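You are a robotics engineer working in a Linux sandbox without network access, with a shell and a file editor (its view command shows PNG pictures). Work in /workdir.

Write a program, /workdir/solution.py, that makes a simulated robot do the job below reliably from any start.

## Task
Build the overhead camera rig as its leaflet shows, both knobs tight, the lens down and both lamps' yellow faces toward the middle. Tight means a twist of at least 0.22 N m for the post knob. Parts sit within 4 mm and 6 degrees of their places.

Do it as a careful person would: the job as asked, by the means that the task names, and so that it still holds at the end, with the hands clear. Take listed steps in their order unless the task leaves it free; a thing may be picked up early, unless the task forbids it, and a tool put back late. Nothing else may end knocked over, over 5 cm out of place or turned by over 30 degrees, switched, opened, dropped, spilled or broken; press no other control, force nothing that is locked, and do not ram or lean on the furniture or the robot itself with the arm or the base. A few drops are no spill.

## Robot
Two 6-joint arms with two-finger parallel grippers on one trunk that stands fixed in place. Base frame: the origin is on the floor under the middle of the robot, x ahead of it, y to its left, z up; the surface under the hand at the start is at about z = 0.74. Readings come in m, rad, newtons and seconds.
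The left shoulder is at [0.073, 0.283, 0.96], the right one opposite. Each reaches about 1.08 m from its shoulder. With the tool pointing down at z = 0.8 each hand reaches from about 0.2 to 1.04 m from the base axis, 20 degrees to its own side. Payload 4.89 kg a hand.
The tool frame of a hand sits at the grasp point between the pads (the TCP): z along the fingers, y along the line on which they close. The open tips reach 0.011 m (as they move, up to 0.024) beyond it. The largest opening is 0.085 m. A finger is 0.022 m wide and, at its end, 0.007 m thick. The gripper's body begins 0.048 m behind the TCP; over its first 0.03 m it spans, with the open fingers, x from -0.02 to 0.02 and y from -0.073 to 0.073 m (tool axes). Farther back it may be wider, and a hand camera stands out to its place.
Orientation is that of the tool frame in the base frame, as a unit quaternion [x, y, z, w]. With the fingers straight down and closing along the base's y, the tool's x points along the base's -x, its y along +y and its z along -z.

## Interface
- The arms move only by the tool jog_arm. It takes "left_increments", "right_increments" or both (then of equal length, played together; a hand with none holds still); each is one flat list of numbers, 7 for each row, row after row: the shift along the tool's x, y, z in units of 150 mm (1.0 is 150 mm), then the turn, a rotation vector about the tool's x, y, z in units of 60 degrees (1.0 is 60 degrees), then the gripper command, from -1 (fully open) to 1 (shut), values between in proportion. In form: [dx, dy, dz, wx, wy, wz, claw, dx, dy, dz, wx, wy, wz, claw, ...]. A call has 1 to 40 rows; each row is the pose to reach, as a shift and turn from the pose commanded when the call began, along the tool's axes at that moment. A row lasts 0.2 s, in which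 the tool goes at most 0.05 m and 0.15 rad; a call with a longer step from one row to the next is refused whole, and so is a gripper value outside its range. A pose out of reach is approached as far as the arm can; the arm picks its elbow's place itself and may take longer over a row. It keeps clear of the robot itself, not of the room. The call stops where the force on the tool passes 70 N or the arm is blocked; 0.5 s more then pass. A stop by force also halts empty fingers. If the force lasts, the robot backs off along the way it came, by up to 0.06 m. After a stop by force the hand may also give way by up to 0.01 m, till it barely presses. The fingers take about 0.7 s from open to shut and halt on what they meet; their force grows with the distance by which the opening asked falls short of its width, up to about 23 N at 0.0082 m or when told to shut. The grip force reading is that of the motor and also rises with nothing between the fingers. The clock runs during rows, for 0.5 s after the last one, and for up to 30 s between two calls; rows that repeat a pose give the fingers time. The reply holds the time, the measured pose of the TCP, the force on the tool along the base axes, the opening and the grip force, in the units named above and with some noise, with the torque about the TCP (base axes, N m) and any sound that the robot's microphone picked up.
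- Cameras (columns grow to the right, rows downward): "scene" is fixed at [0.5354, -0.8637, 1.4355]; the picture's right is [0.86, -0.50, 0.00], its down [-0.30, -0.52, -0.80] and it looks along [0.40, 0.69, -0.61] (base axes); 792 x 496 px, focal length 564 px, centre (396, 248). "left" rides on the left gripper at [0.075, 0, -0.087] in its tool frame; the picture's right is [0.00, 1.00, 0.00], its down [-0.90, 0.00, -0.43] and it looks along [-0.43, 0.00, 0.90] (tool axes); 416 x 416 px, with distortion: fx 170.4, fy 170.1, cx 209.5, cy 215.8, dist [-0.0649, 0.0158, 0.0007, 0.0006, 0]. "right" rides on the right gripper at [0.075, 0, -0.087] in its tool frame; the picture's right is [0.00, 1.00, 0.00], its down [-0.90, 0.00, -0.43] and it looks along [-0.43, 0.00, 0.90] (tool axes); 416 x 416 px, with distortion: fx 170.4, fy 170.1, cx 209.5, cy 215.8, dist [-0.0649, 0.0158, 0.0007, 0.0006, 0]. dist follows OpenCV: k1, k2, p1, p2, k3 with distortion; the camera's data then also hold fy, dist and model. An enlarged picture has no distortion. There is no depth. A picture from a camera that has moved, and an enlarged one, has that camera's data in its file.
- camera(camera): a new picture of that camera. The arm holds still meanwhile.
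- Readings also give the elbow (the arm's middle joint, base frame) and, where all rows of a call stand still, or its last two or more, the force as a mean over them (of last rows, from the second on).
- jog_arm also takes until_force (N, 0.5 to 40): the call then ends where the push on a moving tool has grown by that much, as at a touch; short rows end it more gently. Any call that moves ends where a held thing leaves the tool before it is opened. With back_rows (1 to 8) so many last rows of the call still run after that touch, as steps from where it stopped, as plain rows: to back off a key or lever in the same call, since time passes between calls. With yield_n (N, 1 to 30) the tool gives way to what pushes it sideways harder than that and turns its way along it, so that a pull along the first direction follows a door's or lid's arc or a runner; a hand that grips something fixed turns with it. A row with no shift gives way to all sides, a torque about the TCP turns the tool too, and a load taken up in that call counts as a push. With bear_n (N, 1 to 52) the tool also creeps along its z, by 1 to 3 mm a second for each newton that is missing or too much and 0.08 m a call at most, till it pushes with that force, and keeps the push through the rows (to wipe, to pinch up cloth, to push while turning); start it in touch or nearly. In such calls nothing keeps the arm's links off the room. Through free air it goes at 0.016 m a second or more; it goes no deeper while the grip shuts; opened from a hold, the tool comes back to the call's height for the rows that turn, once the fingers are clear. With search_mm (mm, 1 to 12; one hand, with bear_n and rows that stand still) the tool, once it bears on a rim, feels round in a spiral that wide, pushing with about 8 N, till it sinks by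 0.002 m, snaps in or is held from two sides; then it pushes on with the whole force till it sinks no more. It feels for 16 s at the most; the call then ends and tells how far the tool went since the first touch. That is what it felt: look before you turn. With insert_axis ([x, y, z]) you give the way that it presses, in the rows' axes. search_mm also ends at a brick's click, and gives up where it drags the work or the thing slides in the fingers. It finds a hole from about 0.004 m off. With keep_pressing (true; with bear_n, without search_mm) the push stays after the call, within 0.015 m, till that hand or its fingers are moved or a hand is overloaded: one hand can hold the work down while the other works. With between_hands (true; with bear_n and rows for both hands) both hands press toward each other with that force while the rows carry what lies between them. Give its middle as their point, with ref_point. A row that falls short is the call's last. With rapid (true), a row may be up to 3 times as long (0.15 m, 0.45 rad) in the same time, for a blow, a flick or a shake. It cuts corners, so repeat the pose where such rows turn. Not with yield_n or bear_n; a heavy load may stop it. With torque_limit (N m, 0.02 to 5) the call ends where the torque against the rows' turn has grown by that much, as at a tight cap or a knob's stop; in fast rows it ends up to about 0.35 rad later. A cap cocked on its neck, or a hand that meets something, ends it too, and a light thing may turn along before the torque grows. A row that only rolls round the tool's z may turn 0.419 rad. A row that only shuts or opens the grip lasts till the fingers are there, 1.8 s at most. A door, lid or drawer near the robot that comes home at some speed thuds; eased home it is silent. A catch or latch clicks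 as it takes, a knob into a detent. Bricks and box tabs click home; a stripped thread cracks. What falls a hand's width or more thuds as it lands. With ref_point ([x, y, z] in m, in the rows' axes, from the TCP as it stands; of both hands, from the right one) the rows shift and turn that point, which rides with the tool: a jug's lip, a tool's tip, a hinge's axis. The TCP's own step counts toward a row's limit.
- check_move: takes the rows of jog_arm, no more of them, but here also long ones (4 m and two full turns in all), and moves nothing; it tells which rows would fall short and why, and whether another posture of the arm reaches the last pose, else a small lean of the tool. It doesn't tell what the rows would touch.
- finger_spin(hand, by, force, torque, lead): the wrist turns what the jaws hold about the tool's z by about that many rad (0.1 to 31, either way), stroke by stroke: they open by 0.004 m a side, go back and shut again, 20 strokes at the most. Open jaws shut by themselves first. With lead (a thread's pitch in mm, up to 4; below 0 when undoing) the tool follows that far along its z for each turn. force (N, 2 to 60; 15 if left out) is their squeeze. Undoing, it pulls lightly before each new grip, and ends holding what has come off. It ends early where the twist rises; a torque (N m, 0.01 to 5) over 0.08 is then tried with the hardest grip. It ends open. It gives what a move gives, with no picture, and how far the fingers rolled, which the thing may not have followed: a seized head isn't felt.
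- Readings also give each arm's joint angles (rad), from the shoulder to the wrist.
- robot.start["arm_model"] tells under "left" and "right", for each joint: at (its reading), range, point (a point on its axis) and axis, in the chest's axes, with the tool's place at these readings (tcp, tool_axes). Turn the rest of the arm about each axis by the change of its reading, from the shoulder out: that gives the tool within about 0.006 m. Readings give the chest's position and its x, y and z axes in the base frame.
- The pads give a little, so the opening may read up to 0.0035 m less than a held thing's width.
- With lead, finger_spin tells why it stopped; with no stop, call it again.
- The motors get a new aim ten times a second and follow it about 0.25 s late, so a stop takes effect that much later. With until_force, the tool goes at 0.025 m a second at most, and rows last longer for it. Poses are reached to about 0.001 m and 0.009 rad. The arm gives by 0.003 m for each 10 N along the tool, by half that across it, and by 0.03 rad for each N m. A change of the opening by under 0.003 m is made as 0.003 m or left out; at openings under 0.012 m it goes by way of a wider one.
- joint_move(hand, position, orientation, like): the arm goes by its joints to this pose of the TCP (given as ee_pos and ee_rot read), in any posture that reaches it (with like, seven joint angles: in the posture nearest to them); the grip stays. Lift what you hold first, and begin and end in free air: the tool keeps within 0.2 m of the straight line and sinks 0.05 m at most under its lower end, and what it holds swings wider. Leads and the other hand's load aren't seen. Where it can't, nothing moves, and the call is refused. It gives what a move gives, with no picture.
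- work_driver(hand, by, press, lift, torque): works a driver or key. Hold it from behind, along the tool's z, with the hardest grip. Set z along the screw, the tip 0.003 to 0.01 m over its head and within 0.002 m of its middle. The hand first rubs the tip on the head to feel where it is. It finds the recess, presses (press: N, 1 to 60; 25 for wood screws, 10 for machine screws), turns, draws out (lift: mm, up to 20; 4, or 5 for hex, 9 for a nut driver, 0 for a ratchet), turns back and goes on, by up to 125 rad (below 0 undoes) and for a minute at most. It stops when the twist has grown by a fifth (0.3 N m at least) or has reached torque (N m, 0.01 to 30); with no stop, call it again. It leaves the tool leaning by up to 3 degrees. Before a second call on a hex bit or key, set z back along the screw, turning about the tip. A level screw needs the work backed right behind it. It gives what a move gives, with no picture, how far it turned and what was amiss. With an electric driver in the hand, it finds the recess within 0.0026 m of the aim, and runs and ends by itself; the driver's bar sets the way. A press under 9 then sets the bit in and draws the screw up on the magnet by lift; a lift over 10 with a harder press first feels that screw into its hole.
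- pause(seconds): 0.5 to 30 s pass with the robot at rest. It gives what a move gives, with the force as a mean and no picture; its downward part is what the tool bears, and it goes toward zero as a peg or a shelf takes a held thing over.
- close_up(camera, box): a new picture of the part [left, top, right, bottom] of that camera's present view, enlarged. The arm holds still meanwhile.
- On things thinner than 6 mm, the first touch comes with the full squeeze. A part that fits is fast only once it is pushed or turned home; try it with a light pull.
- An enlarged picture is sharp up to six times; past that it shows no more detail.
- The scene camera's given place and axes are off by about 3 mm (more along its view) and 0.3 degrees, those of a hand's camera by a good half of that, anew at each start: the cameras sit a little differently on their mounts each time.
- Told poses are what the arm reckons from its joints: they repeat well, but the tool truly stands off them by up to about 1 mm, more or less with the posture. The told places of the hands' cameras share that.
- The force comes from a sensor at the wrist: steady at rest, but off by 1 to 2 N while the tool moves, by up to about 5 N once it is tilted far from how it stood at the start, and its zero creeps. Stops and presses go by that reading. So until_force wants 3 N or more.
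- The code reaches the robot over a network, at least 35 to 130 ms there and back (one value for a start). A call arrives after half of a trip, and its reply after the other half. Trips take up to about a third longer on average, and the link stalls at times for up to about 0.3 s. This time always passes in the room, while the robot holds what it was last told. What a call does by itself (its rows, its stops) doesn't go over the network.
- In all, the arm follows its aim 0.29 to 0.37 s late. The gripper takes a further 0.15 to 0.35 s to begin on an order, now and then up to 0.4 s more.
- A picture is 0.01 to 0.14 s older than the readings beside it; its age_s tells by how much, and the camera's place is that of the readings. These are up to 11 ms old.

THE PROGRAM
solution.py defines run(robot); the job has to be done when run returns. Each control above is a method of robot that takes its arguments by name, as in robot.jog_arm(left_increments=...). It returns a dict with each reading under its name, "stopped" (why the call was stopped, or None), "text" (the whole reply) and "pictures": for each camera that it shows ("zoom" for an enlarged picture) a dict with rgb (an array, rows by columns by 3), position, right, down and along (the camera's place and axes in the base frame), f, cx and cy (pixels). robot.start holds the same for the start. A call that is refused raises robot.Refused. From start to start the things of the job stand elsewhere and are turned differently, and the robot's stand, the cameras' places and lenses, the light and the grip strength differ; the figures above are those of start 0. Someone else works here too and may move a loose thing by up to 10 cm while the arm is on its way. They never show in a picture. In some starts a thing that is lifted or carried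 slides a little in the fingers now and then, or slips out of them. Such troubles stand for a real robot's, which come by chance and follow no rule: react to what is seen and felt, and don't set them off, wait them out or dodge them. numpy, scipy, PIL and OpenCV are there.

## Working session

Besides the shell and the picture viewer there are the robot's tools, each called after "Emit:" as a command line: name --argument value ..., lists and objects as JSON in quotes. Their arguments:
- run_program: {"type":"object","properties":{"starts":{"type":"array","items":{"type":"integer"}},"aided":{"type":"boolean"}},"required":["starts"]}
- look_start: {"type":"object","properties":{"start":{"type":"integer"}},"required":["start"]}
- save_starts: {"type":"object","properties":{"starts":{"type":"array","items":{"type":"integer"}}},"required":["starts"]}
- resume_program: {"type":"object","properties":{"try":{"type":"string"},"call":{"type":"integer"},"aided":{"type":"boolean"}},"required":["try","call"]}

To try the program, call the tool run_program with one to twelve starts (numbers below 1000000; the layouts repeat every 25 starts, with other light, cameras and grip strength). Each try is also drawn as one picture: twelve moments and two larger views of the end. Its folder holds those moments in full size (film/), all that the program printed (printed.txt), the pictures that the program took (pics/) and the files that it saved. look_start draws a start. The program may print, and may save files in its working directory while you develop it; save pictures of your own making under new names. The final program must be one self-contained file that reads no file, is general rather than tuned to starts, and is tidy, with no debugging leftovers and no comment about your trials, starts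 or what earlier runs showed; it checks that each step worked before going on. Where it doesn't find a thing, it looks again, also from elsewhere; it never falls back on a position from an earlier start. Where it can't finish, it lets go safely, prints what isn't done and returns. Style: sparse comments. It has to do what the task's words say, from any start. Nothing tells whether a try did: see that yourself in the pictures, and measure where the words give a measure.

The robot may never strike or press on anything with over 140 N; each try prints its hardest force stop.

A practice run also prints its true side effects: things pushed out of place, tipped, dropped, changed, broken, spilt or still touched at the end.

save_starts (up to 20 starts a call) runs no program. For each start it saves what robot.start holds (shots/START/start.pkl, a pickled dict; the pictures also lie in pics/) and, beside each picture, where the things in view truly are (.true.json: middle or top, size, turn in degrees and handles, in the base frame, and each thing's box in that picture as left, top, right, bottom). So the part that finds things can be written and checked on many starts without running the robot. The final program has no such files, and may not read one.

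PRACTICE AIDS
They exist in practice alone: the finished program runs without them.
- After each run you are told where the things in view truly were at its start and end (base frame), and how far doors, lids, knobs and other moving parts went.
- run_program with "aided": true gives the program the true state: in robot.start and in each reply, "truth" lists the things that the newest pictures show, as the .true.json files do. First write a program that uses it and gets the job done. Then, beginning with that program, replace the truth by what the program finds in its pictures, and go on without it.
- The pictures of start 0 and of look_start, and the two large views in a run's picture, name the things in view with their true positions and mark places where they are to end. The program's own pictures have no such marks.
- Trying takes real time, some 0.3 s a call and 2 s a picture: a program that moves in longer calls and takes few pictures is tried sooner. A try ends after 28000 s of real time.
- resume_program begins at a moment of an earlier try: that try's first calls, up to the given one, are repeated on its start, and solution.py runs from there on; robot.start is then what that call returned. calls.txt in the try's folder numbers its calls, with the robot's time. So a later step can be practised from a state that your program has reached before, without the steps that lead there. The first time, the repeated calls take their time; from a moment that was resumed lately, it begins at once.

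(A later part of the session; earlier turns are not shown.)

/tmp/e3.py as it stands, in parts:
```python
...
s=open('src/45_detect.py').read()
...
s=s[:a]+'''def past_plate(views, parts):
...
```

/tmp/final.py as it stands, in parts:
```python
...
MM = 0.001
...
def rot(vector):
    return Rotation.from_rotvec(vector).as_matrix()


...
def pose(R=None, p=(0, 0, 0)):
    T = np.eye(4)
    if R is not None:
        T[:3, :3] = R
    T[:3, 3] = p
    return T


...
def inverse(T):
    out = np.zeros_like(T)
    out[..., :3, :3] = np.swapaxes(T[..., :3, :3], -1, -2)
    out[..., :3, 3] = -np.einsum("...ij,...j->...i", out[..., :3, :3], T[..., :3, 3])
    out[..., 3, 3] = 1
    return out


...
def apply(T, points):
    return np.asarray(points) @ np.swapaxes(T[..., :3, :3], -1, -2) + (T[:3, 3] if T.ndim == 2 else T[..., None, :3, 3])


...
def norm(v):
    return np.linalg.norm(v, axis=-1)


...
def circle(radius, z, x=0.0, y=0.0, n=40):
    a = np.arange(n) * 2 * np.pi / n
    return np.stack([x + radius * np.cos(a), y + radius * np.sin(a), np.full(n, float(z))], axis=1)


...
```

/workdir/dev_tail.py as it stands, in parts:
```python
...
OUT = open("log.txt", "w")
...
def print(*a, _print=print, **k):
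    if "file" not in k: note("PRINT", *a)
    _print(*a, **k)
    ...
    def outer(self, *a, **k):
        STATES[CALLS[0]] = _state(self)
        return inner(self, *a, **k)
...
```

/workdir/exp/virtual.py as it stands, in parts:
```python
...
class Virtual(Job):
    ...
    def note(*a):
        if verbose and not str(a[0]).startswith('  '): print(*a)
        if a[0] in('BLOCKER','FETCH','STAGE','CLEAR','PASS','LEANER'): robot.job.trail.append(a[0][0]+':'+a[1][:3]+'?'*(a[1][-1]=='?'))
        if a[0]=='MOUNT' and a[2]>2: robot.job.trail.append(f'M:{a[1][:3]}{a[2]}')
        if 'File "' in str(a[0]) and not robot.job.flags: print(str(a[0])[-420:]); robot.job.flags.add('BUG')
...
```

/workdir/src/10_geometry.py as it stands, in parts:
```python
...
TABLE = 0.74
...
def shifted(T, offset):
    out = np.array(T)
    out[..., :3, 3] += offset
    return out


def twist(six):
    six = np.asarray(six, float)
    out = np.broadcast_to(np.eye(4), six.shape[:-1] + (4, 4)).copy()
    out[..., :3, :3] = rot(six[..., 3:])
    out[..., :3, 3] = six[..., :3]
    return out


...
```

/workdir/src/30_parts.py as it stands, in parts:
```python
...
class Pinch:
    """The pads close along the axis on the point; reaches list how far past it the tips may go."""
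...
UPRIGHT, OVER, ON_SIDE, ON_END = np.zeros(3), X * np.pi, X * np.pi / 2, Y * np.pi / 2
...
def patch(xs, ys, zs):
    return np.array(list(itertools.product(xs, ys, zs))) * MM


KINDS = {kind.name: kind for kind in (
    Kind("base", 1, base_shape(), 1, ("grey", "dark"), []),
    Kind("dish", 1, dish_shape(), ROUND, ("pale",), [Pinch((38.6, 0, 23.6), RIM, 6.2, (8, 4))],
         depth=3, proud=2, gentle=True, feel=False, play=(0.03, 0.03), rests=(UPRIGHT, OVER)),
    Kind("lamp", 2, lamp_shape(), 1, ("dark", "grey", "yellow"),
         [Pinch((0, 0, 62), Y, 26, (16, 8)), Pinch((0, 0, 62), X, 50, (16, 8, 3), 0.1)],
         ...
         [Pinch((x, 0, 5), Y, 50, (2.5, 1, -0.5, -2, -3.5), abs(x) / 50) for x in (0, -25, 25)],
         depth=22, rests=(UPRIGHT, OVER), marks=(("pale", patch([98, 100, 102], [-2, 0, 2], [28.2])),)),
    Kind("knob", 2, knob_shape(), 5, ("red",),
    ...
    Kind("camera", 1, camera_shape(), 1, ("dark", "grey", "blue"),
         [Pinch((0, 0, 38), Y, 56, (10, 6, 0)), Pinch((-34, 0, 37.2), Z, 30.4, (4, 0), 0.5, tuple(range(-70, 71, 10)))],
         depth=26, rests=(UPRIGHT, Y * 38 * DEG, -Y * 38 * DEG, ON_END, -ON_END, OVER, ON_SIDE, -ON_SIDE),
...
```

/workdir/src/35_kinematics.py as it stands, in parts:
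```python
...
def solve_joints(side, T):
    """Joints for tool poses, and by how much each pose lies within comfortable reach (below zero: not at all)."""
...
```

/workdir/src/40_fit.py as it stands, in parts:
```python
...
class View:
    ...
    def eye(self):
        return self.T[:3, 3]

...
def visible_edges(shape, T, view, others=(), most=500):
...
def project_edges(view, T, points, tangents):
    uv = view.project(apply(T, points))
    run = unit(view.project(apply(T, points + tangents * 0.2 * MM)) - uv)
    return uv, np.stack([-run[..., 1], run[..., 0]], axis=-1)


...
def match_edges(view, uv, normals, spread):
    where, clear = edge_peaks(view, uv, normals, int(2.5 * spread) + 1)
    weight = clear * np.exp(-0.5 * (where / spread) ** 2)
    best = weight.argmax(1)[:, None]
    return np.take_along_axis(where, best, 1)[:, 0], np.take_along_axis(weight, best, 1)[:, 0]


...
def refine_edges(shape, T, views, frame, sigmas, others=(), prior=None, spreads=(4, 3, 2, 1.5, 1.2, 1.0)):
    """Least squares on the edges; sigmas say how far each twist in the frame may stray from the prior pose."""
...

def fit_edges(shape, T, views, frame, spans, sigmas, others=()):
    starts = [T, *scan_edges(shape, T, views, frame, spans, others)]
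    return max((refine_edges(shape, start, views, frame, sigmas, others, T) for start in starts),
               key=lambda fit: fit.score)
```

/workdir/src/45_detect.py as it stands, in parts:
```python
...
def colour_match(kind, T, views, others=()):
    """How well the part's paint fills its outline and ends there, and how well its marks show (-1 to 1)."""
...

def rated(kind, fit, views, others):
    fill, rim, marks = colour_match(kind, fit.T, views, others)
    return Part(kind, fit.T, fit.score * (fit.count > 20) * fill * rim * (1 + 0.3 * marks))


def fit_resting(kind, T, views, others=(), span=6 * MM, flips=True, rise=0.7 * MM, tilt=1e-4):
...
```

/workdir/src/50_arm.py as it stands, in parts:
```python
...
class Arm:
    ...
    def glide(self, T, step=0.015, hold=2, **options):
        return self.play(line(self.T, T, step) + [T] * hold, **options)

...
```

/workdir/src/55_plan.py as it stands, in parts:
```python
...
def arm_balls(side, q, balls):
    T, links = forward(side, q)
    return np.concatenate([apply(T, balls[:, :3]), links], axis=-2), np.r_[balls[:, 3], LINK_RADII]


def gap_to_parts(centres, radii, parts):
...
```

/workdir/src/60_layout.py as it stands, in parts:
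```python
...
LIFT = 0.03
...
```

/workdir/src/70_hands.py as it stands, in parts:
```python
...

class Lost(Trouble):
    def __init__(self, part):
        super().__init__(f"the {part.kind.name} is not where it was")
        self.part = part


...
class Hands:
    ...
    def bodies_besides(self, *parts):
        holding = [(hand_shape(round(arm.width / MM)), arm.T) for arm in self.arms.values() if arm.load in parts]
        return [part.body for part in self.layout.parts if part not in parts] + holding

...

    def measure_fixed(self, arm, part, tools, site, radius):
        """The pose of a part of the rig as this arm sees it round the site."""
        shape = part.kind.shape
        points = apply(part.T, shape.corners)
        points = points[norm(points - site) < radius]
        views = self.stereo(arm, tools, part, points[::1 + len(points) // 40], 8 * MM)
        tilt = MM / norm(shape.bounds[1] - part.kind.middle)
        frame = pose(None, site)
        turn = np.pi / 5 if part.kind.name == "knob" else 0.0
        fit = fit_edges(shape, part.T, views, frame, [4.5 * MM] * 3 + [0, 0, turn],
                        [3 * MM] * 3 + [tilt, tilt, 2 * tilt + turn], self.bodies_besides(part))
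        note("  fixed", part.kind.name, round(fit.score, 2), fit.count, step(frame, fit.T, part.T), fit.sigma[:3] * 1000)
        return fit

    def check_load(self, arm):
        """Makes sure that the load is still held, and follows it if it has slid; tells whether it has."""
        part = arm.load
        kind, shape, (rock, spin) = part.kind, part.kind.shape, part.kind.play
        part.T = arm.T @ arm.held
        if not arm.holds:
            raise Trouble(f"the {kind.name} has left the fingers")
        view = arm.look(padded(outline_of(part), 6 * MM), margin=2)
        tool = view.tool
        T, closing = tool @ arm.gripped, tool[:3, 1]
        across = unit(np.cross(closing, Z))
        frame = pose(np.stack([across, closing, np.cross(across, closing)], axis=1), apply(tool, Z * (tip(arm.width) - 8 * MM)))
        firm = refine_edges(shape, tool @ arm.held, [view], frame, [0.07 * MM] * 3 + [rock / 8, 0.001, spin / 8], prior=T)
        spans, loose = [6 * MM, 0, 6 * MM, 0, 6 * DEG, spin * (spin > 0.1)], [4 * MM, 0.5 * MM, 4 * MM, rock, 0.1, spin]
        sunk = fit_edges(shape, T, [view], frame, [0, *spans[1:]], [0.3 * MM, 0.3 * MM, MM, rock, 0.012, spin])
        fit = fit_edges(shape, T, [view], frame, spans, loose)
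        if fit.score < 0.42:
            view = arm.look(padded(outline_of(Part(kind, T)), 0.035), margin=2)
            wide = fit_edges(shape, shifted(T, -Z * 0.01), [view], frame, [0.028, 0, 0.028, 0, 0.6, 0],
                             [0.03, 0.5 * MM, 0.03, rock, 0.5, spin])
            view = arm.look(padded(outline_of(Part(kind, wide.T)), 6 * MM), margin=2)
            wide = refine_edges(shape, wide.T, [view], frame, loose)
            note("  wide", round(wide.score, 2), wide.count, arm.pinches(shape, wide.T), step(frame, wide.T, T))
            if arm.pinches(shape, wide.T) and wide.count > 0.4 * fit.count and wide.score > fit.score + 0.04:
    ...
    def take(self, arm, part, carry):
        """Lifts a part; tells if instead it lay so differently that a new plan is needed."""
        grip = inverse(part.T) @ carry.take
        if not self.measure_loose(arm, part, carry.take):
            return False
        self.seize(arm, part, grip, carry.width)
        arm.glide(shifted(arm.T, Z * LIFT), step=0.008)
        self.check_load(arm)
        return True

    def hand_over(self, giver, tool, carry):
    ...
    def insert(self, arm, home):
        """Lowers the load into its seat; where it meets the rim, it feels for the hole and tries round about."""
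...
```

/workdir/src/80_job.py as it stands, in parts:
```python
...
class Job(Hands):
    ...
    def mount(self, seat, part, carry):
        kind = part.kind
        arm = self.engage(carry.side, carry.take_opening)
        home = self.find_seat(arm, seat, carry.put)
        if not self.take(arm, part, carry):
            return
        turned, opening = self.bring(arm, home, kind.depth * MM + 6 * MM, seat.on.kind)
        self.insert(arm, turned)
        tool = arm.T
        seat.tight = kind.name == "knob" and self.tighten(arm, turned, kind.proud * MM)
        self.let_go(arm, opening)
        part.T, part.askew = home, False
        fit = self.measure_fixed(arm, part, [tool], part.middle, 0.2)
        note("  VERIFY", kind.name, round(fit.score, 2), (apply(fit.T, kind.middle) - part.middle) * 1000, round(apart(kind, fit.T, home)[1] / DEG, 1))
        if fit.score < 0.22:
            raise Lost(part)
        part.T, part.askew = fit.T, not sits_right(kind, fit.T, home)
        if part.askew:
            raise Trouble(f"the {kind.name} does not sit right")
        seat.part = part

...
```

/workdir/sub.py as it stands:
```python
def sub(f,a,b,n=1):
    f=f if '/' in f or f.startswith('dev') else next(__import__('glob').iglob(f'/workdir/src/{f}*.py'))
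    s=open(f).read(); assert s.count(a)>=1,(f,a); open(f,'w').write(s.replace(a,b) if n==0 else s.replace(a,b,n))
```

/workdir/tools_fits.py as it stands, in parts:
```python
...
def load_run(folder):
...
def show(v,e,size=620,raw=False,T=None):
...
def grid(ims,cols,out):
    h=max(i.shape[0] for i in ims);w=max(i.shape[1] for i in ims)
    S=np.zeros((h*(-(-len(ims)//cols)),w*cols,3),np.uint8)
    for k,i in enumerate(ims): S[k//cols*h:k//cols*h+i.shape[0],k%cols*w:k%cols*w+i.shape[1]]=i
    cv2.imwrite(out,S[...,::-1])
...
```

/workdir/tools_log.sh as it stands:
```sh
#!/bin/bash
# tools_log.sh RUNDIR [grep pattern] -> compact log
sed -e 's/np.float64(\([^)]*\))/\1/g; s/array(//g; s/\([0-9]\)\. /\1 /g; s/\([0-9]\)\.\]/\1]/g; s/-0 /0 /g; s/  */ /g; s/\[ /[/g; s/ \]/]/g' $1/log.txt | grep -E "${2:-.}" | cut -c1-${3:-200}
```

View /tmp/o.png

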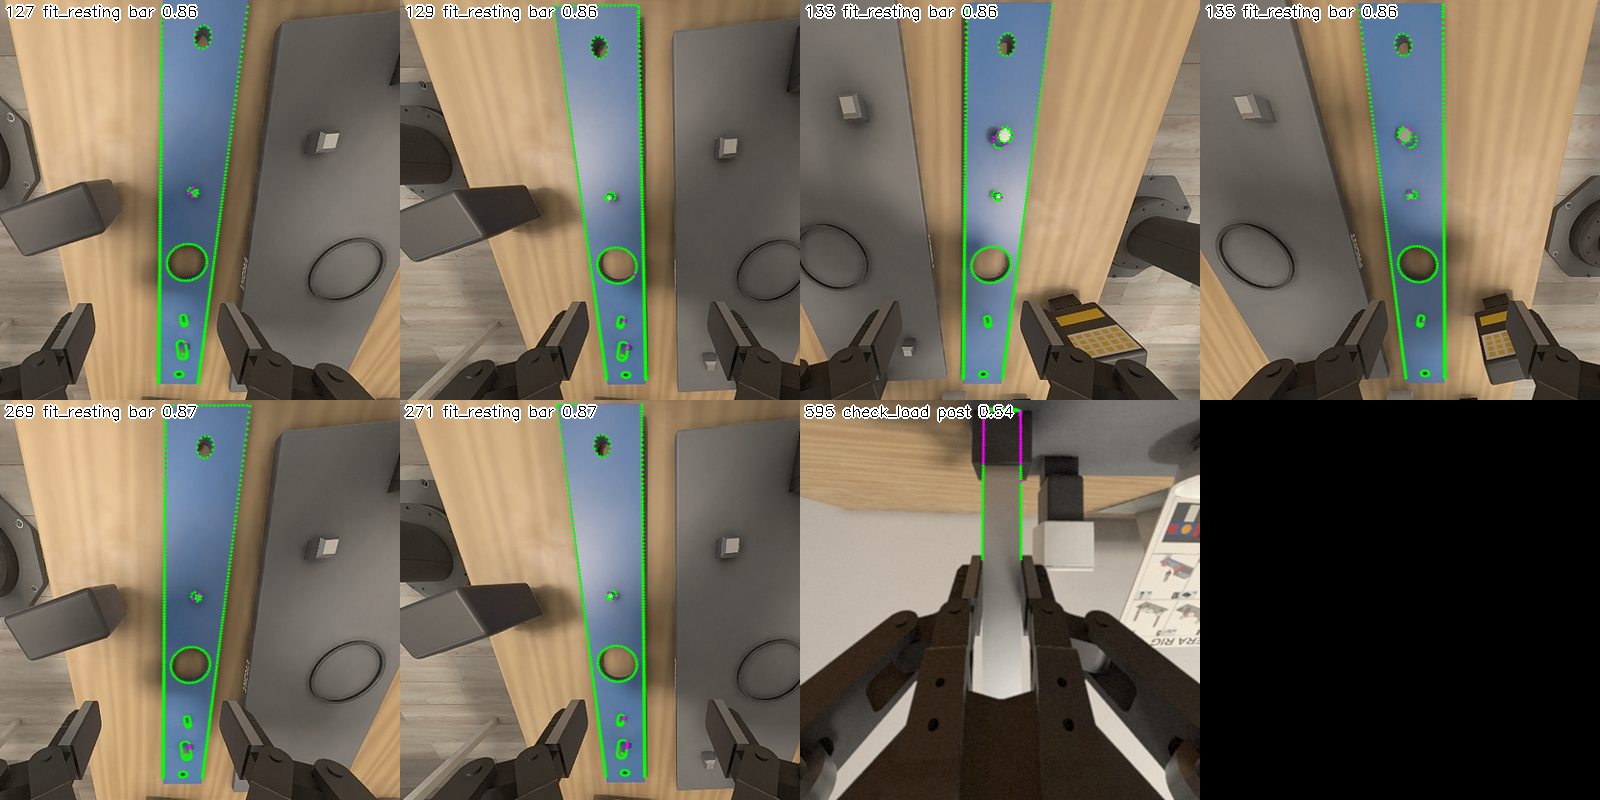

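```bash
cd /workdir && sed -n 1,14p tools_fits.py | cut -c1-250; cat dev_common.py | cut -c1-200; cat dev_detect.py | cut -c1-220; ls runs | cut -c1-3 | uniq -c | tr '\n' ' '; df -h /workdir | tail -1; cat src/20_shape.py | sed -n 1,140p
```

```text
"""python tools_fits.py RUNDIR out.png [calls...]  -> sheet of logged fits (call = its last picture; suffix r = raw, p = prior)"""
import sys
from dev_common import *
def load_run(folder):
    D=pickle.load(open(folder+'/fits.pkl','rb'))
    files=sorted(glob.glob(folder+'/pics/*_zoom.png'),key=lambda f:int(f.split('/')[-1].split('_')[0]))
    class Lazy(dict):
        def __missing__(self,n):
            d=D['views'][n]; v=View.__new__(View); v.__dict__.update(d); v.rgb=cv2.imdecode(d['rgb'],1) if 'rgb' in d else cv2.imread(files[d['index']])[...,::-1].copy(); v.labels=None; v.floor=None
            v.blinds=[(hand_shape(round(v.width)),v.tool)]; self[n]=v; return v
    D['view']=Lazy()
    for e in D['fits']:
        e['shape']=KINDS[e['kind']].shape; e['bodies']=[(KINDS[n].shape,U) for n,U in e['others'] if n]
    return D
import pickle, numpy as np, glob, sys
np.set_printoptions(precision=2,suppress=True,linewidth=200)
from tools_sheet import sheet
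from tools_truth import truth
for _f in sorted(glob.glob('/workdir/src/*.py')): exec(compile(open(_f).read(),_f,'exec'))
NAMES={'rig base':'base','cross bar':'bar','video lamp':'lamp','diffuser hood':'hood','square post':'post','camera cradle':'cradle','pocket camera':'camera','microphone':'microphone','microphone winds
def draw(view,bodies,scale=2,im=None):
    if im is None: im=cv2.resize((255*(view.rgb/255.)**0.7).astype(np.uint8),None,fx=scale,fy=scale,interpolation=cv2.INTER_CUBIC)
    for k,(shape,T) in enumerate(bodies):
        P,t=visible_edges(shape,T,view,bodies[:k]+bodies[k+1:])
        if len(P)==0: continue
        uv,n=project_edges(view,T,P,t);o,w=match_edges(view,uv,n,1.0)
        for (u,v),ww in zip((uv+.5)*scale-.5,w): cv2.circle(im,(int(round(u*8)),int(round(v*8))),6,(0,255,0) if ww>.4 else (255,0,255),-1,cv2.LINE_AA,3)
    return im
def load_survey(s,folder=None):
    L=pickle.load(open(folder or f'/workdir/runs/006_start{s}/log.pkl','rb'))
    V=[]
    for h in HANDS:
        p=[p for p in L if p['tag']=='fingers' and p['cam']==h][0];v=View(p,h);T=p['T'][h]
        f=fit_edges(pad_edges(85.3),T,[v],T,[.006]*3+[0]*3,[.004]*3+[.001]*3)
        mount=inverse(f.T)@v.told
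        W=[View(p,h,p['T'][h]@mount,[(hand_shape(85),p['T'][h])]) for p in L if p['tag']=='survey' and p['cam']==h]
        w=wood_tone(W)
        for v in W: v.wood=w
        V+=W
    return V
def load_scene(s):
    parts,td=pickle.load(open(f'/workdir/scenes/scene{s}.pkl','rb'));table=Table();table.__dict__.update(td)
    return table,[Part(KINDS[n],T) for n,T in parts]
def note(*a): print(*a)
def step(frame, A, B): return untwist(inverse(frame) @ A @ inverse(B) @ frame) * 1000
from dev_common import *
import time
P=pickle.load(open('true_poses.pkl','rb'))
for s in map(int,sys.argv[1:]):
    t0=time.time();V=load_survey(s)
    wanted=[k for k in KINDS.values() for _ in range(k.count)]
    table=Table();table.map_outline(V);found=detect(V,table,wanted,[]);table.map_clutter(V,found);out=[]
    for p in found:
        kind=p.kind
        d,T0=min(((norm(apply(T0,kind.middle)-p.middle),T0) for n,T0,_,_ in P[s] if n==kind.name),key=lambda r:r[0])
        a=min(norm(rotvec((inverse(T0@S)@p.T)[:3,:3])) for S in kind.symmetries)
        out.append(f"{kind.name[:4]}{p.score:.2f}"+(f"!{d*1000:.0f}mm" if d>.003 else '')+(f"!{a/DEG:.0f}deg" if a>.06 and kind.turns!=ROUND else ''))
    print(s,f'{time.time()-t0:.0f}s',len(found),' '.join(out),round(table.front,2),round(table.back,2))
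    H=(table.gaps<0).sum(2)
    im=np.dstack([np.where(H>0,60+H*5,0),table.covers(table.cells[:,:,0])*40,H*0]).astype(np.uint8)
    im=cv2.resize(im[::-1,::-1],None,fx=4,fy=4,interpolation=0)
    for p in found:
        for b in apply(p.T,p.kind.shape.balls[:,:3]): cv2.circle(im,(int((.675-b[1])*400),int((1.335-b[0])*400)),2,(100,200,255),-1)
    cv2.imwrite(f'pics/map{s}.png',im[...,::-1])
    pickle.dump(([(p.kind.name,p.T) for p in found],table.__dict__),open(f'/tmp/scene{s}.pkl','wb'))
      1 002       1 003       1 004       1 005      12 006       1 007       3 008       1 009       1 010       1 011       1 012       1 013       1 014      12 015       1 016       1 017       2 018       2 019       1 020      10 021       2 022       2 023       3 024      10 025      10 026       5 027       8 028       1 029      10 030       8 031      10 032 /dev/vda        252G   11G   71G  14% /


# ---------------------------------------------------------------- shapes (made in mm, kept in m)

def circle(radius, z, x=0.0, y=0.0, n=40):
    a = np.arange(n) * 2 * np.pi / n
    return np.stack([x + radius * np.cos(a), y + radius * np.sin(a), np.full(n, float(z))], axis=1)


def rectangle(hx, hy, z, x=0.0, y=0.0):
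    return np.array([[x + i * hx, y + j * hy, z] for i, j in ((1, 1), (-1, 1), (-1, -1), (1, -1))], float)


class Solid:
    def __init__(self, corners, rounded=False, turned=False):
        self.corners = np.asarray(corners, float) * MM
        self.rounded = rounded
        planes = ConvexHull(self.corners).equations
        self.planes = planes[np.unique(planes.round(5), axis=0, return_index=True)[1]]
        self.middle = (self.corners.min(0) + self.corners.max(0)) / 2
        self.half = self.corners.max(0) - self.middle
        self.fillet = self.half[0] if turned else 0.0
        self.radius = norm(self.corners - self.middle).max()

    def distance(self, points):
        """Signed distance to the upright box or cylinder round the solid."""
        q = np.abs(points - self.middle) - self.half
        x, y, z = q[..., 0] + self.fillet, q[..., 1] + self.fillet, q[..., 2]
        side = np.hypot(np.maximum(x, 0), np.maximum(y, 0)) + np.minimum(np.maximum(x, y), 0) - self.fillet
        return np.hypot(np.maximum(side, 0), np.maximum(z, 0)) + np.minimum(np.maximum(side, z), 0)

    def balls(self):
        radius = min(self.half.min(), 8 * MM)
        axes = [np.linspace(-h, h, int(np.ceil(2 * h / (15 * MM) - 0.05)) + 1) if h > MM else [0.0]
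                for h in self.half - radius]
        grid = np.array(list(itertools.product(*axes)))
        if self.fillet > radius:
            grid[:, :2] *= np.minimum(1, (self.fillet - radius) / np.maximum(norm(grid[:, :2]), 1e-9))[:, None]
        return np.hstack([grid + self.middle, np.full((len(grid), 1), radius)])

    def hides(self, eye, points, skin):
        rays = points - eye
        along = np.clip(rays @ (self.middle - eye) / np.sum(rays * rays, axis=1), 0, 1)
        near = np.flatnonzero(norm(eye + along[:, None] * rays - self.middle) < self.radius + abs(skin))
        hidden = np.zeros(len(points), bool)
        if len(near):
            start = self.planes[:, :3] @ eye + self.planes[:, 3] + skin
            slope = rays[near] @ self.planes[:, :3].T
            slope[np.abs(slope) < 1e-9] = 1e-9
            t = -start / slope
            hidden[near] = np.where(slope < 0, t, 0).max(1) < np.where(slope > 0, t, 1).min(1).clip(max=1)
        return hidden


class Shape:
    """Convex solids, which hide and collide, and the sharp or painted edges that pictures show."""

    def __init__(self):
        self.solids = []
        self.points = np.zeros((0, 3))
        self.tangents = np.zeros((0, 3))
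        self.facings = np.zeros((0, 3))

    def line(self, corners, closed=True, step=1.2, facing=0):
        """Adds an edge; with facing it shows only from its right (1) or its left (-1)."""
        corners = np.asarray(corners, float)
        if closed:
            corners = np.vstack([corners, corners[:1]])
        run = np.concatenate([[0], np.cumsum(norm(np.diff(corners, axis=0)))])
        count = max(2, int(run[-1] / step))
        at = (np.arange(count) + 0.5) * run[-1] / count
        k = np.searchsorted(run, at) - 1
        tangents = unit(corners[k + 1] - corners[k])
        self.points = np.vstack([self.points, (corners[k] + tangents * (at - run[k])[:, None]) * MM])
        self.tangents = np.vstack([self.tangents, tangents])
        self.facings = np.vstack([self.facings, facing * np.cross(tangents, Z)])
        return self

    def prism(self, *rings, edges=True):
        self.solids.append(Solid(np.vstack(rings)))
        if edges:
            for ring in rings:
                self.line(ring)
            for corners in zip(*rings):
                self.line(corners, closed=False)
        return self

    def box(self, hx, hy, z0, z1, x=0.0, y=0.0, edges=True):
        return self.prism(rectangle(hx, hy, z0, x, y), rectangle(hx, hy, z1, x, y), edges=edges)

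    def soft_box(self, hx, hy, z0, z1, r):
        steps = np.linspace(0, np.pi / 2, 4)
        octant = np.unique(np.round([[np.cos(a) * np.cos(b), np.sin(a) * np.cos(b), np.sin(b)]
                                     for a in steps for b in steps], 6), axis=0)
        corner = octant * r + [hx - r, hy - r, (z1 - z0) / 2 - r]
        corners = np.vstack([corner * s for s in itertools.product((-1, 1), repeat=3)])
        self.solids.append(Solid(corners + [0, 0, (z0 + z1) / 2], rounded=True))
        return self

    def lathe(self, profile, x=0.0, y=0.0, n=40):
        self.solids.append(Solid(np.vstack([circle(r, z, x, y, n) for r, z in profile]), rounded=True, turned=True))
        return self

    def edges(self, eye):
        """Edge points and their tangents for an eye in the shape's frame, outlines included."""
        shown = np.sum((eye - self.points) * self.facings, axis=1) >= 0
        points, tangents = [self.points[shown]], [self.tangents[shown]]
        for solid in self.solids:
            if not solid.rounded:
                continue
            ahead = unit(solid.middle - eye)
            across = unit(np.cross(ahead, X if abs(ahead[0]) < 0.8 else Y))
            rays = solid.corners - eye
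            seen = rays @ np.stack([across, np.cross(ahead, across)], axis=1) / (rays @ ahead)[:, None]
            hull = solid.corners[cv2.convexHull((seen * 1000).astype(np.float32), returnPoints=False)[:, 0]]
            outline = Shape().line(hull / MM)
            points.append(outline.points)
            tangents.append(outline.tangents)
        return np.vstack(points), np.vstack(tangents)

    def hides(self, eye, points, skin=0.3 * MM):
        hidden = np.zeros(len(points), bool)
        for solid in self.solids:
            hidden |= solid.hides(eye, points, skin)
        return hidden

    def distance(self, points):
        return np.min([solid.distance(points) for solid in self.solids], axis=0)

    @cached_property
    def balls(self):
        return np.vstack([solid.balls() for solid in self.solids])

    @cached_property
    def bounds(self):
        return np.array([self.corners.min(0), self.corners.max(0)])

    @cached_property
    def corners(self):
        return np.vstack([self.points[::20]] + [solid.corners for solid in self.solids])
```

```bash
cd /workdir && cat > exp/alike.py <<'E'
import sys; sys.path.insert(0,'/workdir')
from tools_fits import *
import collections
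def lookalikes(kind,T):
    core=pose(None,max(kind.shape.solids,key=lambda s:s.half.prod()).middle)
    return [T@core@pose(rot(np.pi*a))@inverse(core) for a in (X,Y,Z)]
def evidence(shape,T,views,others):
    total=n=0
    for v in views:
        P,t=visible_edges(shape,T,v,others,most=5000)
        if len(P)>3: w=match_edges(v,*project_edges(v,T,P,t),1.0)[1]; total+=np.sum(w-0.3); n+=len(w)
    return total,n
rows=[]
for folder in sys.argv[2:]:
    D=load_run(folder); groups=collections.defaultdict(list)
    for e in D['fits']:
        if e['why'] in('fit_resting','measure_fixed') and len(e['views'])==2 and e['kind']!='base': groups[e['call'],e['kind'],e['why']].append(e)
    for (call,name,why),es in groups.items():
        e=max(es,key=lambda e:e['score']); kind=KINDS[name]; V=[D['view'][n] for n in e['views']]
        if e['score']<0.3: continue
        out=[]
        for k,T in enumerate([e['fit']]+lookalikes(kind,e['fit'])):
            if k: T=refine_edges(kind.shape,T,V,pose(None,apply(T,kind.middle)),[MM]*3+[.02]*3,e['bodies'],spreads=(2,1.2,1)).T
            ev,n=evidence(kind.shape,T,V,e['bodies']); out.append((ev,n,*colour_match(kind,T,V,e['bodies'])))
        rows.append((folder[5:],call,name,why,np.array(out)))
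    del D
pickle.dump(rows,open(sys.argv[1],'wb'))
E
(python3 exp/alike.py /tmp/a1.pkl runs/032_start* runs/027_start* & python3 exp/alike.py /tmp/a2.pkl runs/031_start* runs/030_start[57]*; wait) 2>&1 | tail -5
cat > /tmp/al.py <<'E'
import pickle,numpy as np
np.set_printoptions(precision=2,suppress=True,linewidth=200)
R=pickle.load(open('/tmp/a1.pkl','rb'))+pickle.load(open('/tmp/a2.pkl','rb'))
for name in 'dish lamp hood post bar knob cradle camera microphone windscreen'.split():
  for why in('fit_resting','measure_fixed'):
    rs=[r for r in R if r[2]==name and r[3]==why]
    A=np.array([r[4] for r in rs]); s=A[...,0]/np.maximum(A[...,1],1)+.3; rated=s*A[...,2]*A[...,3]*(1+.3*A[...,4])
    d=A[:,:1,0]-A[:,1:,0]
    print(name[:6],why[:5],len(rs),'score p2/50',np.percentile(s[:,0],[2,50]),'ev diff min',d.min(0).round(),'p10',np.percentile(d,10,axis=0).round(),'neg',(d<0).sum(0),'| rated neg',(rated[:,1:]>rated[:,:1]).sum(0))
E
python3 /tmp/al.py | cut -c1-200
```

```text
dish fit_r 31 score p2/50 [0.49 0.7 ] ev diff min [273. 274. -84.] p10 [650. 650. -28.] neg [ 0  0 31] | rated neg [ 0  0 31]
dish measu 28 score p2/50 [0.62 0.69] ev diff min [530. 530.  -2.] p10 [647. 646.  -1.] neg [ 0  0 17] | rated neg [ 0  0 16]
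lamp fit_r 70 score p2/50 [0.58 0.71] ev diff min [ 80.  75. -79.] p10 [198. 156.  79.] neg [0 0 2] | rated neg [0 0 2]
lamp measu 114 score p2/50 [0.54 0.68] ev diff min [ 44.  23. -20.] p10 [239. 197.  99.] neg [0 0 1] | rated neg [2 2 2]
hood fit_r 69 score p2/50 [0.5  0.69] ev diff min [-63. -63. -71.] p10 [ 52.  52. -19.] neg [ 1  1 65] | rated neg [ 5  5 65]
hood measu 62 score p2/50 [0.52 0.72] ev diff min [46. 46. -6.] p10 [73. 73. -1.] neg [ 0  0 39] | rated neg [ 3  3 19]
post fit_r 83 score p2/50 [0.54 0.65] ev diff min [ -58.  -58. -107.] p10 [ -7.  -7. -38.] neg [10 10 63] | rated neg [ 8  5 14]
post measu 185 score p2/50 [0.45 0.65] ev diff min [ 1.  1. -2.] p10 [25. 25. -1.] neg [ 0  0 97] | rated neg [41 40 64]
bar fit_r 105 score p2/50 [0.78 0.84] ev diff min [-121. -120. -154.] p10 [191. 191.  36.] neg [2 3 5] | rated neg [62 62 25]
bar measu 85 score p2/50 [0.55 0.75] ev diff min [-28. -30. -43.] p10 [21. 21. -2.] neg [ 2  3 17] | rated neg [58 58 23]
knob fit_r 139 score p2/50 [0.35 0.48] ev diff min [-25.  95.  64.] p10 [ 24. 126.  95.] neg [5 0 0] | rated neg [7 0 0]
knob measu 64 score p2/50 [0.44 0.62] ev diff min [ 32. 103.  57.] p10 [ 44. 154. 125.] neg [0 0 0] | rated neg [0 0 0]
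cradle fit_r 53 score p2/50 [0.59 0.69] ev diff min [  6.   5. -76.] p10 [ 68.  66. -13.] neg [ 0  0 45] | rated neg [34 34 44]
cradle measu 63 score p2/50 [0.62 0.67] ev diff min [ 22.  25. -20.] p10 [176. 176.  -3.] neg [ 0  0 21] | rated neg [51 51 25]
camera fit_r 34 score p2/50 [0.47 0.78] ev diff min [-124. -318.  -12.] p10 [ -81. -200.    1.] neg [5 5 2] | rated neg [1 5 3]
camera measu 27 score p2/50 [0.63 0.83] ev diff min [-140. -129.    3.] p10 [263. 268. 252.] neg [1 1 0] | rated neg [1 1 0]
microp fit_r 29 score p2/50 [0.46 0.59] ev diff min [ 99.  99. -50.] p10 [125. 124. -31.] neg [ 0  0 28] | rated neg [ 0  0 27]
microp measu 54 score p2/50 [0.36 0.63] ev diff min [27. 28. -2.] p10 [134. 136.  -1.] neg [ 0  0 33] | rated neg [ 2  2 23]
windsc fit_r 31 score p2/50 [0.43 0.53] ev diff min [ 78.  77. -23.] p10 [88. 88. -6.] neg [ 0  0 29] | rated neg [ 0  0 29]
windsc measu 27 score p2/50 [0.53 0.68] ev diff min [85. 84. -4.] p10 [111. 109.  -1.] neg [ 0  0 15] | rated neg [ 0  0 15]
```

```bash
cd /workdir && cat > exp/alike.py <<'E'
import sys; sys.path.insert(0,'/workdir')
from tools_fits import *
import collections
def lookalikes(kind,T):
    core=pose(None,max(kind.shape.solids,key=lambda s:s.half.prod()).middle)
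    return [T@core@pose(rot(np.pi*a))@inverse(core) for a in (X,Y,Z)]
def lead(shape,A,B,views,others):
    total=0
    for v in views:
        edges=[(T,*visible_edges(shape,T,v,others,most=5000)) for T in (A,B)]
        for sign,(T,P,t),(U,Q,_) in zip((1,-1),edges,edges[::-1]):
            own=norm(apply(T,P)[:,None]-apply(U,Q)).min(1,initial=1)>2*MM
            if own.any(): total+=sign*np.sum(match_edges(v,*project_edges(v,T,P[own],t[own]),1.2)[1]-0.3)
    return total
rows=[]
for folder in sys.argv[2:]:
    D=load_run(folder); groups=collections.defaultdict(list)
    for e in D['fits']:
        if e['why'] in('fit_resting','measure_fixed') and len(e['views'])==2 and e['kind']!='base': groups[e['call'],e['kind'],e['why']].append(e)
    for (call,name,why),es in groups.items():
        e=max(es,key=lambda e:e['score']); kind=KINDS[name]; V=[D['view'][n] for n in e['views']]
        if e['score']<0.3 or (why=='measure_fixed' and e['spans'] and norm(e['frame'][:3,3]-apply(e['prior'],kind.middle))>1e-6): continue
        rows.append((folder[5:],call,name,why,np.array([lead(kind.shape,e['fit'],T,V,e['bodies']) for T in lookalikes(kind,e['fit'])])))
    del D
pickle.dump(rows,open(sys.argv[1],'wb'))
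E
time (python3 exp/alike.py /tmp/a1.pkl runs/032_start* runs/027_start* & python3 exp/alike.py /tmp/a2.pkl runs/031_start* runs/030_start[57]*; wait) 2>&1 | tail -5
cat > /tmp/al.py <<'E'
import pickle,numpy as np
np.set_printoptions(precision=0,suppress=True,linewidth=200)
R=pickle.load(open('/tmp/a1.pkl','rb'))+pickle.load(open('/tmp/a2.pkl','rb'))
for name in 'dish lamp hood post bar knob cradle camera microphone windscreen'.split():
  for why in('fit_resting','measure_fixed'):
    rs=[r for r in R if r[2]==name and r[3]==why]
    d=np.array([r[4] for r in rs])
    print(name[:6],why[:5],len(rs),'min',d.min(0),'p10',np.percentile(d,10,axis=0),'p50',np.percentile(d,50,axis=0),[(r[0][:3]+r[0][9:],r[1],r[4].round().astype(int).tolist()) for r in rs if r[4].min()<-3][:5])
E
python3 /tmp/al.py | cut -c1-300
```

```text
dish fit_r 31 min [294. 294.   0.] p10 [705. 705.   0.] p50 [779. 779.   0.] []
dish measu 28 min [586. 586.   0.] p10 [686. 686.   0.] p50 [795. 795.   0.] []
lamp fit_r 70 min [  84.   70. -105.] p10 [224. 138.  89.] p50 [272. 241. 111.] [('03057', 237, [84, 136, -105])]
lamp measu 58 min [ 30.  35. -10.] p10 [235. 179. 108.] p50 [275. 237. 122.] [('0313', 110, [71, 35, -10])]
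hood fit_r 69 min [27. 27.  0.] p10 [76. 76.  0.] p50 [78. 78.  0.] []
hood measu 62 min [63. 63.  0.] p10 [78. 78.  0.] p50 [78. 78.  0.] []
post fit_r 83 min [41. 41.  0.] p10 [49. 49.  0.] p50 [76. 76.  0.] []
post measu 56 min [41. 41.  0.] p10 [46. 46.  0.] p50 [67. 67.  0.] []
bar fit_r 105 min [-117. -117.  -58.] p10 [205. 205.  43.] p50 [254. 254.  84.] [('03213', 603, [196, 196, -58]), ('03214', 742, [191, 191, -45]), ('0310', 350, [-10, -17, 0]), ('03054', 54, [-117, -117, 10]), ('03075', 54, [203, 203, -39])]
bar measu 30 min [102.  76. -26.] p10 [160. 160.  25.] p50 [199. 199.  72.] [('03054', 816, [162, 162, -26])]
knob fit_r 139 min [-8. 65. 53.] p10 [ 34. 103.  69.] p50 [ 45. 125.  86.] [('0312', 699, [-8, 92, 100])]
knob measu 64 min [32. 95. 51.] p10 [ 43. 124.  87.] p50 [ 46. 144. 106.] []
cradle fit_r 53 min [-8. -8. -0.] p10 [65. 64.  0.] p50 [284. 285.   0.] [('03111', 593, [-8, -8, 0]), ('0319', 711, [-3, -3, 0])]
cradle measu 34 min [9. 7. 0.] p10 [204. 204.   0.] p50 [247. 248.   0.] []
camera fit_r 34 min [-128. -321.    0.] p10 [ -80. -186.    0.] p50 [302. 302. 248.] [('03217', 706, [-119, -257, 0]), ('03217', 767, [-88, -211, 0]), ('03217', 828, [-72, -303, 0]), ('03217', 849, [-83, -321, 0]), ('03217', 860, [-128, -128, 0])]
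camera measu 27 min [-137. -137.    5.] p10 [288. 288. 241.] p50 [306. 305. 256.] [('03217', 894, [-137, -137, 5])]
microp fit_r 29 min [118. 118.   0.] p10 [136. 134.   0.] p50 [173. 173.   0.] []
microp measu 27 min [124. 121.   0.] p10 [137. 135.   0.] p50 [171. 171.   0.] []
windsc fit_r 31 min [95. 96.  0.] p10 [102. 102.   0.] p50 [118. 117.   0.] []
windsc measu 27 min [90. 92.  0.] p10 [129. 129.   0.] p50 [149. 150.   0.] []
real	1m17.743s
user	2m22.920s
sys	0m3.481s
```

```bash
cd /workdir && python3 tools_fits.py runs/ /tmp/o.png 2>/dev/null; python3 - <<'E'
import sys; sys.path.insert(0,'/workdir')
from tools_fits import *
ims=[]
for f,c in (('032_start13',603),('032_start14',742),('030_start54',816),('030_start57',237)):
    D=load_run('runs/'+f); e=max((e for e in D['fits'] if e['call']==c),key=lambda e:e['score'])
    ims+=[show(D['view'][n],e,400) for n in e['views']]
grid(ims,4,'/tmp/o.png')
E
./tools_log.sh runs/030_start54 . 150 | awk -F'[][]' '$2>=780 && $2<=830' | grep -v "  load"
```

```text
[780] found [('bar', 0.42, [757.6, -286.3, 759.6]), [0 , -0.3, 1])), ('knob', 0.59, [1024.6, -425.4, 750.4]), [-0., -0., -1]))]
[780] MOUNT bar 0.37 -1 lean [16, 0] t 1184.3
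[786] fixed post 0.74 414 [-1.3 -1.6 0.4 2.1 -6.7 0.1] [0.1 0.5 0.4]
[790] fixed post 0.53 174 [0.4 -1.9 -1.1 2.1 -5 2.1] [0.1 0.1 0.2]
[794] loose bar [0.61, 0.6] [0.1 0 1 -1.6 2.7 0.9]
[796] last 0.78 311
[801] grip right 0.05 0.05 [-0.4 0.1 0.1 -2.3 1.9 -1.1]
[803] load [0.66, 0.7, 0.7] [0 0 0 0 -0.1 0.3] 0.05
[805] load [0.73, 0.75, 0.76] [0 0 0 0 -0.2 0.2] 0.05
[807] load [0.7, 0.74, 0.75] [0 0 0 0 -0.2 0.4] 0.05
[809] probe [0 0] [0.1 0.2 27.1 -1.7 -2.7 1.2] -> 0.5 True
[816] fixed bar 0.8 891 [0.3 0 0 1.9 -1 5.1] [0.1 0.2 0.2]
[816] VERIFY bar 0.8 [0.3 0 0] 0.3
[816] STAGE knob inf
[816] CLEAR camera
[822] loose camera [0.9, 0.35] [-0.4 0.7 -0.3 0 0 1.7]
[824] last 0.85 486
[828] grip right 0.056 0.056 [0.1 -0.2 0.3 -0.6 0.8 3.8]
[830] load [0.78, 0.83, 0.83] [-0.3 -0.1 -0.1 0.1 -0.7 0.8] 0.056
```

View /tmp/o.png

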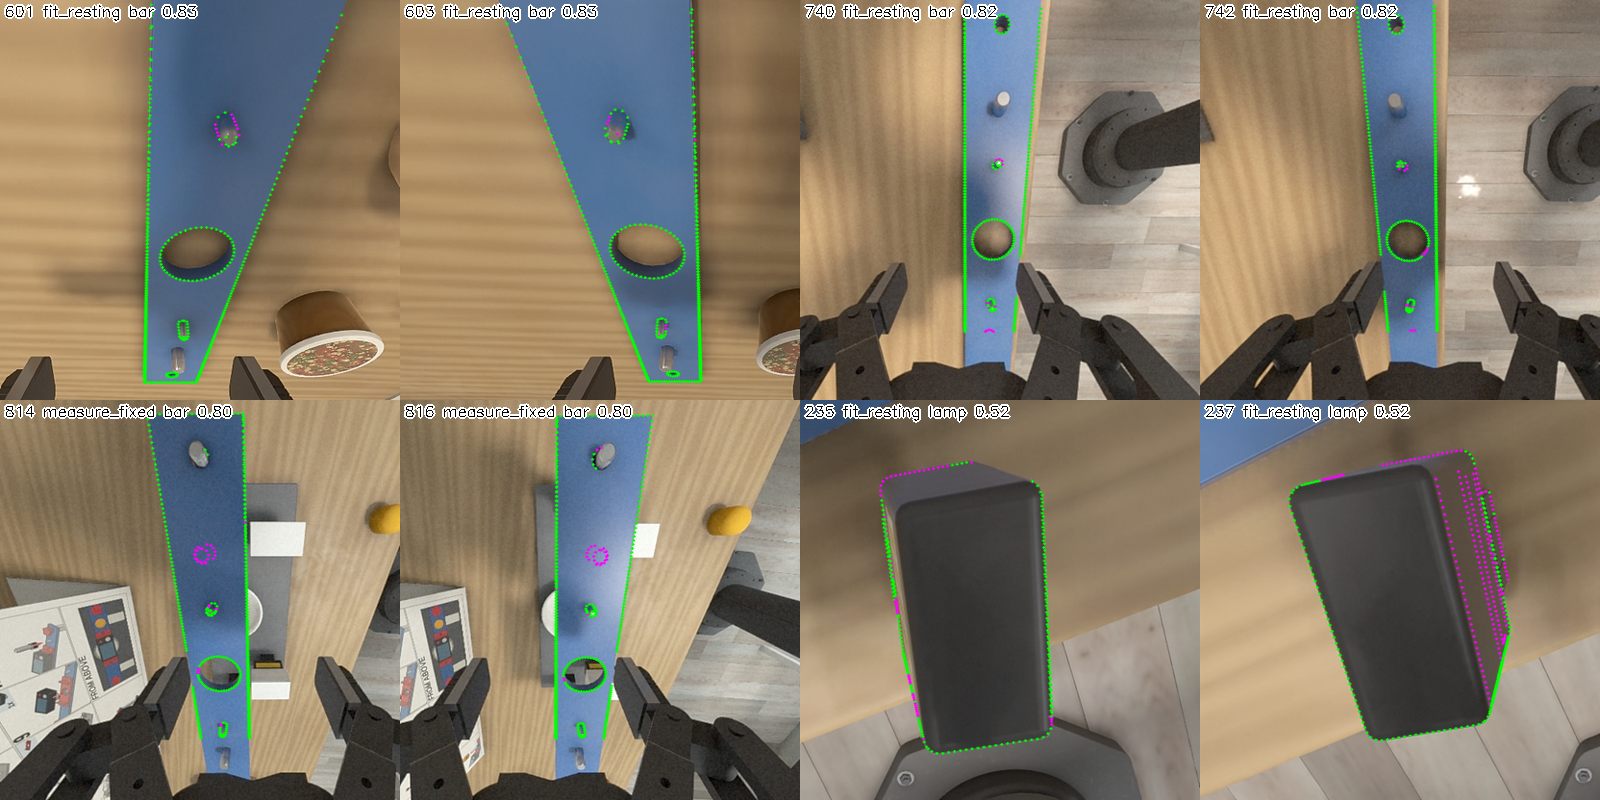

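```bash
cd /workdir && python3 - <<'E'
from sub import sub
sub('20','''    @cached_property
    def bounds(self):''','''    @cached_property
    def core(self):
        return max(self.solids, key=lambda solid: solid.half.prod())

    @cached_property
    def bounds(self):''')
sub('40','''def fit_edges(shape, T''','''def lead(shape, A, B, views, others):
    """By how many points the edges that only pose A has show better than those that only pose B has."""
    total = 0.0
    for view in views:
        edges = [(T, *visible_edges(shape, T, view, others, most=5000)) for T in (A, B)]
        for sign, (T, points, tangents), (U, rivals, _) in zip((1, -1), edges, edges[::-1]):
            own = KDTree(apply(U, rivals)).query(apply(T, points))[0] > 2 * MM
            if own.any():
                total += sign * np.sum(match_edges(view, *project_edges(view, T, points[own], tangents[own]), 1.2)[1] - 0.3)
    return total


def right_way_round(shape, T, views, others):
    """A pose, or the half turn of it with the same bulk if the pictures clearly show that instead."""
    core = pose(None, shape.core.middle)
    turned = T @ core @ twist(np.pi * np.eye(6)[3:]) @ inverse(core)
    leads = [lead(shape, U, T, views, others) * (apply(U, shape.corners)[:, 2].min() > TABLE - 5 * MM) for U in turned]
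    if max(leads) > 5: note("  LEADS", np.array(leads))
    return turned[np.argmax(leads)] if max(leads) > 15 else T


def fit_edges(shape, T''')
sub('30',''', rests=(UPRIGHT, OVER), marks=(("pale", patch([98, 100, 102], [-2, 0, 2], [28.2])),)),''',''', rests=(UPRIGHT, OVER)),''')
sub('30','''         [Pinch((0, 0, 38), Y, 56, (10, 6, 0)), Pinch((-34, 0, 37.2), Z, 30.4, (4, 0), 0.5, tuple(range(-70, 71, 10)))],''',
'''         [Pinch((x, 0, 38), Y, 56, (10, 6, 0), abs(x) / 40) for x in (0, -26, 26)]
         + [Pinch((-34, 0, 37.2), Z, 30.4, (4, 0), 0.5, tuple(range(-70, 71, 10)))],''')
sub('45','''def rated(kind, fit, views, others):
    fill, rim, marks''','''def rated(kind, fit, views, others):
    T = right_way_round(kind.shape, fit.T, views, others) if fit.score > 0.3 else fit.T
    if T is not fit.T:
        fit = refine_edges(kind.shape, T, views, pose(None, apply(T, kind.middle)), [0.5 * MM] * 3 + [0.002] * 3, others)
    fill, rim, marks''')
sub('70','''    def measure_fixed(self, arm, part, tools, site, radius):''','''    def measure_fixed(self, arm, part, tools, site, radius, doubt=False):''')
sub('70','''fit.sigma[:3] * 1000)
        return fit''','''fit.sigma[:3] * 1000)
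        if doubt:
            fit.T = right_way_round(shape, fit.T, views, self.bodies_besides(part))
        return fit''')
sub('80','''        fit = self.measure_fixed(arm, part, [tool], part.middle, 0.2)
        note("  VERIFY"''','''        fit = self.measure_fixed(arm, part, [tool], part.middle, 0.2, doubt=True)
        note("  VERIFY"''')
sub('70','''        arm.glide(shifted(arm.T, Z * LIFT), step=0.008)
        self.check_load(arm)
        return True
''','''        self.lift(arm)
        self.check_load(arm)
        return True

    def lift(self, arm):
        """Lifts the load, after drawing it out from under any loose part that overhangs it."""
        ways = np.r_[np.outer((0, 0.5, 1), (1, 1, 1))[:, None] * SLIDES, np.outer((0.3, 0.6, 1), Z * LIFT)[:, None] + SLIDES]
        q, spare = solve_joints(arm.side, np.array([[shifted(arm.T, shift) for shift in stop] for stop in ways]))
        gaps = gap_to_parts(*arm_balls(arm.side, q, arm.balls), [part for part in self.layout.loose if part is not arm.load])
        slide = SLIDES[np.argmax(np.minimum(gaps.min(0), 3 * MM) - 0.08 * norm(SLIDES) + np.minimum(spare.min(0), 0))]
        if slide.any():
            note("  DRAWN OUT", slide * 1000, gaps[:, 0] * 1000)
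            arm.glide(shifted(arm.T, slide), step=0.003, until_force=8)
        arm.glide(shifted(arm.T, Z * LIFT), step=0.008)
''')
sub('70','''

class Lost(Trouble):''','''SLIDES = np.vstack([np.zeros((1, 3)), *(circle(radius, 2, n=12) for radius in (8, 16, 28))]) * MM


class Lost(Trouble):''')
s=open('src/70_hands.py').read()
s=s.replace('''[0.07 * MM] * 3 + [rock / 8, 0.001, spin / 8], prior=T)''','''[0.07 * MM] * 3 + [rock / 8, 0.001, spin / 8], rig, T)''')
s=s.replace('''[0.3 * MM, 0.3 * MM, MM, rock, 0.012, spin])''','''[0.3 * MM, 0.3 * MM, MM, rock, 0.012, spin], rig)''')
s=s.replace('''fit = fit_edges(shape, T, [view], frame, spans, loose)''','''fit = fit_edges(shape, T, [view], frame, spans, loose, rig)''')
s=s.replace('''        tool = view.tool
        T, closing''','''        tool, rig = view.tool, [other.body for other in self.layout.rig]
        T, closing''')
open('src/70_hands.py','w').write(s)
E
cat src/10_geometry.py; sed -n '/^HOPS/,+4p' src/70_hands.py
```

```text
"""Builds the overhead camera rig in the order of its leaflet."""
import itertools
from copy import copy
from dataclasses import dataclass, field
from functools import cached_property, lru_cache

import cv2
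import numpy as np
from scipy import ndimage
from scipy.sparse.csgraph import dijkstra
from scipy.spatial import ConvexHull
from scipy.spatial.transform import Rotation

MM = 0.001
DEG = np.pi / 180
TABLE = 0.74
HANDS = ("left", "right")
X, Y, Z = np.eye(3)


# ---------------------------------------------------------------- geometry

def rot(vector):
    return Rotation.from_rotvec(vector).as_matrix()


def rotvec(matrix):
    return Rotation.from_matrix(matrix).as_rotvec()


def pose(R=None, p=(0, 0, 0)):
    T = np.eye(4)
    if R is not None:
        T[:3, :3] = R
    T[:3, 3] = p
    return T


def flat(x, y, z=0.0, yaw=0.0):
    return pose(rot(Z * yaw), (x, y, z))


def inverse(T):
    out = np.zeros_like(T)
    out[..., :3, :3] = np.swapaxes(T[..., :3, :3], -1, -2)
    out[..., :3, 3] = -np.einsum("...ij,...j->...i", out[..., :3, :3], T[..., :3, 3])
    out[..., 3, 3] = 1
    return out


def trued(T):
    return pose(Rotation.from_matrix(T[:3, :3]).as_matrix(), T[:3, 3])


def apply(T, points):
    return np.asarray(points) @ np.swapaxes(T[..., :3, :3], -1, -2) + (T[:3, 3] if T.ndim == 2 else T[..., None, :3, 3])


def shifted(T, offset):
    out = np.array(T)
    out[..., :3, 3] += offset
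    return out


def twist(six):
    six = np.asarray(six, float)
    out = np.broadcast_to(np.eye(4), six.shape[:-1] + (4, 4)).copy()
    out[..., :3, :3] = rot(six[..., 3:])
    out[..., :3, 3] = six[..., :3]
    return out


def untwist(T):
    return np.concatenate([T[..., :3, 3], rotvec(T[..., :3, :3])], axis=-1)


def yaw_of(T):
    return np.arctan2(T[1, 0], T[0, 0])


def wrap(angle):
    return (angle + np.pi) % (2 * np.pi) - np.pi


def norm(v):
    return np.linalg.norm(v, axis=-1)


def unit(v):
    return v / np.maximum(norm(v), 1e-12)[..., None]


def angle_between(a, b):
    return np.arccos(np.clip(np.sum(unit(a) * unit(b), axis=-1), -1, 1))
HOPS = np.vstack([np.zeros((1, 3)), circle(1.7, 0, n=6)[[0, 3, 1, 4, 2, 5]], circle(3.2, 0, n=10)]) * MM
SLIDES = np.vstack([np.zeros((1, 3)), *(circle(radius, 2, n=12) for radius in (8, 16, 28))]) * MM


class Lost(Trouble):
```

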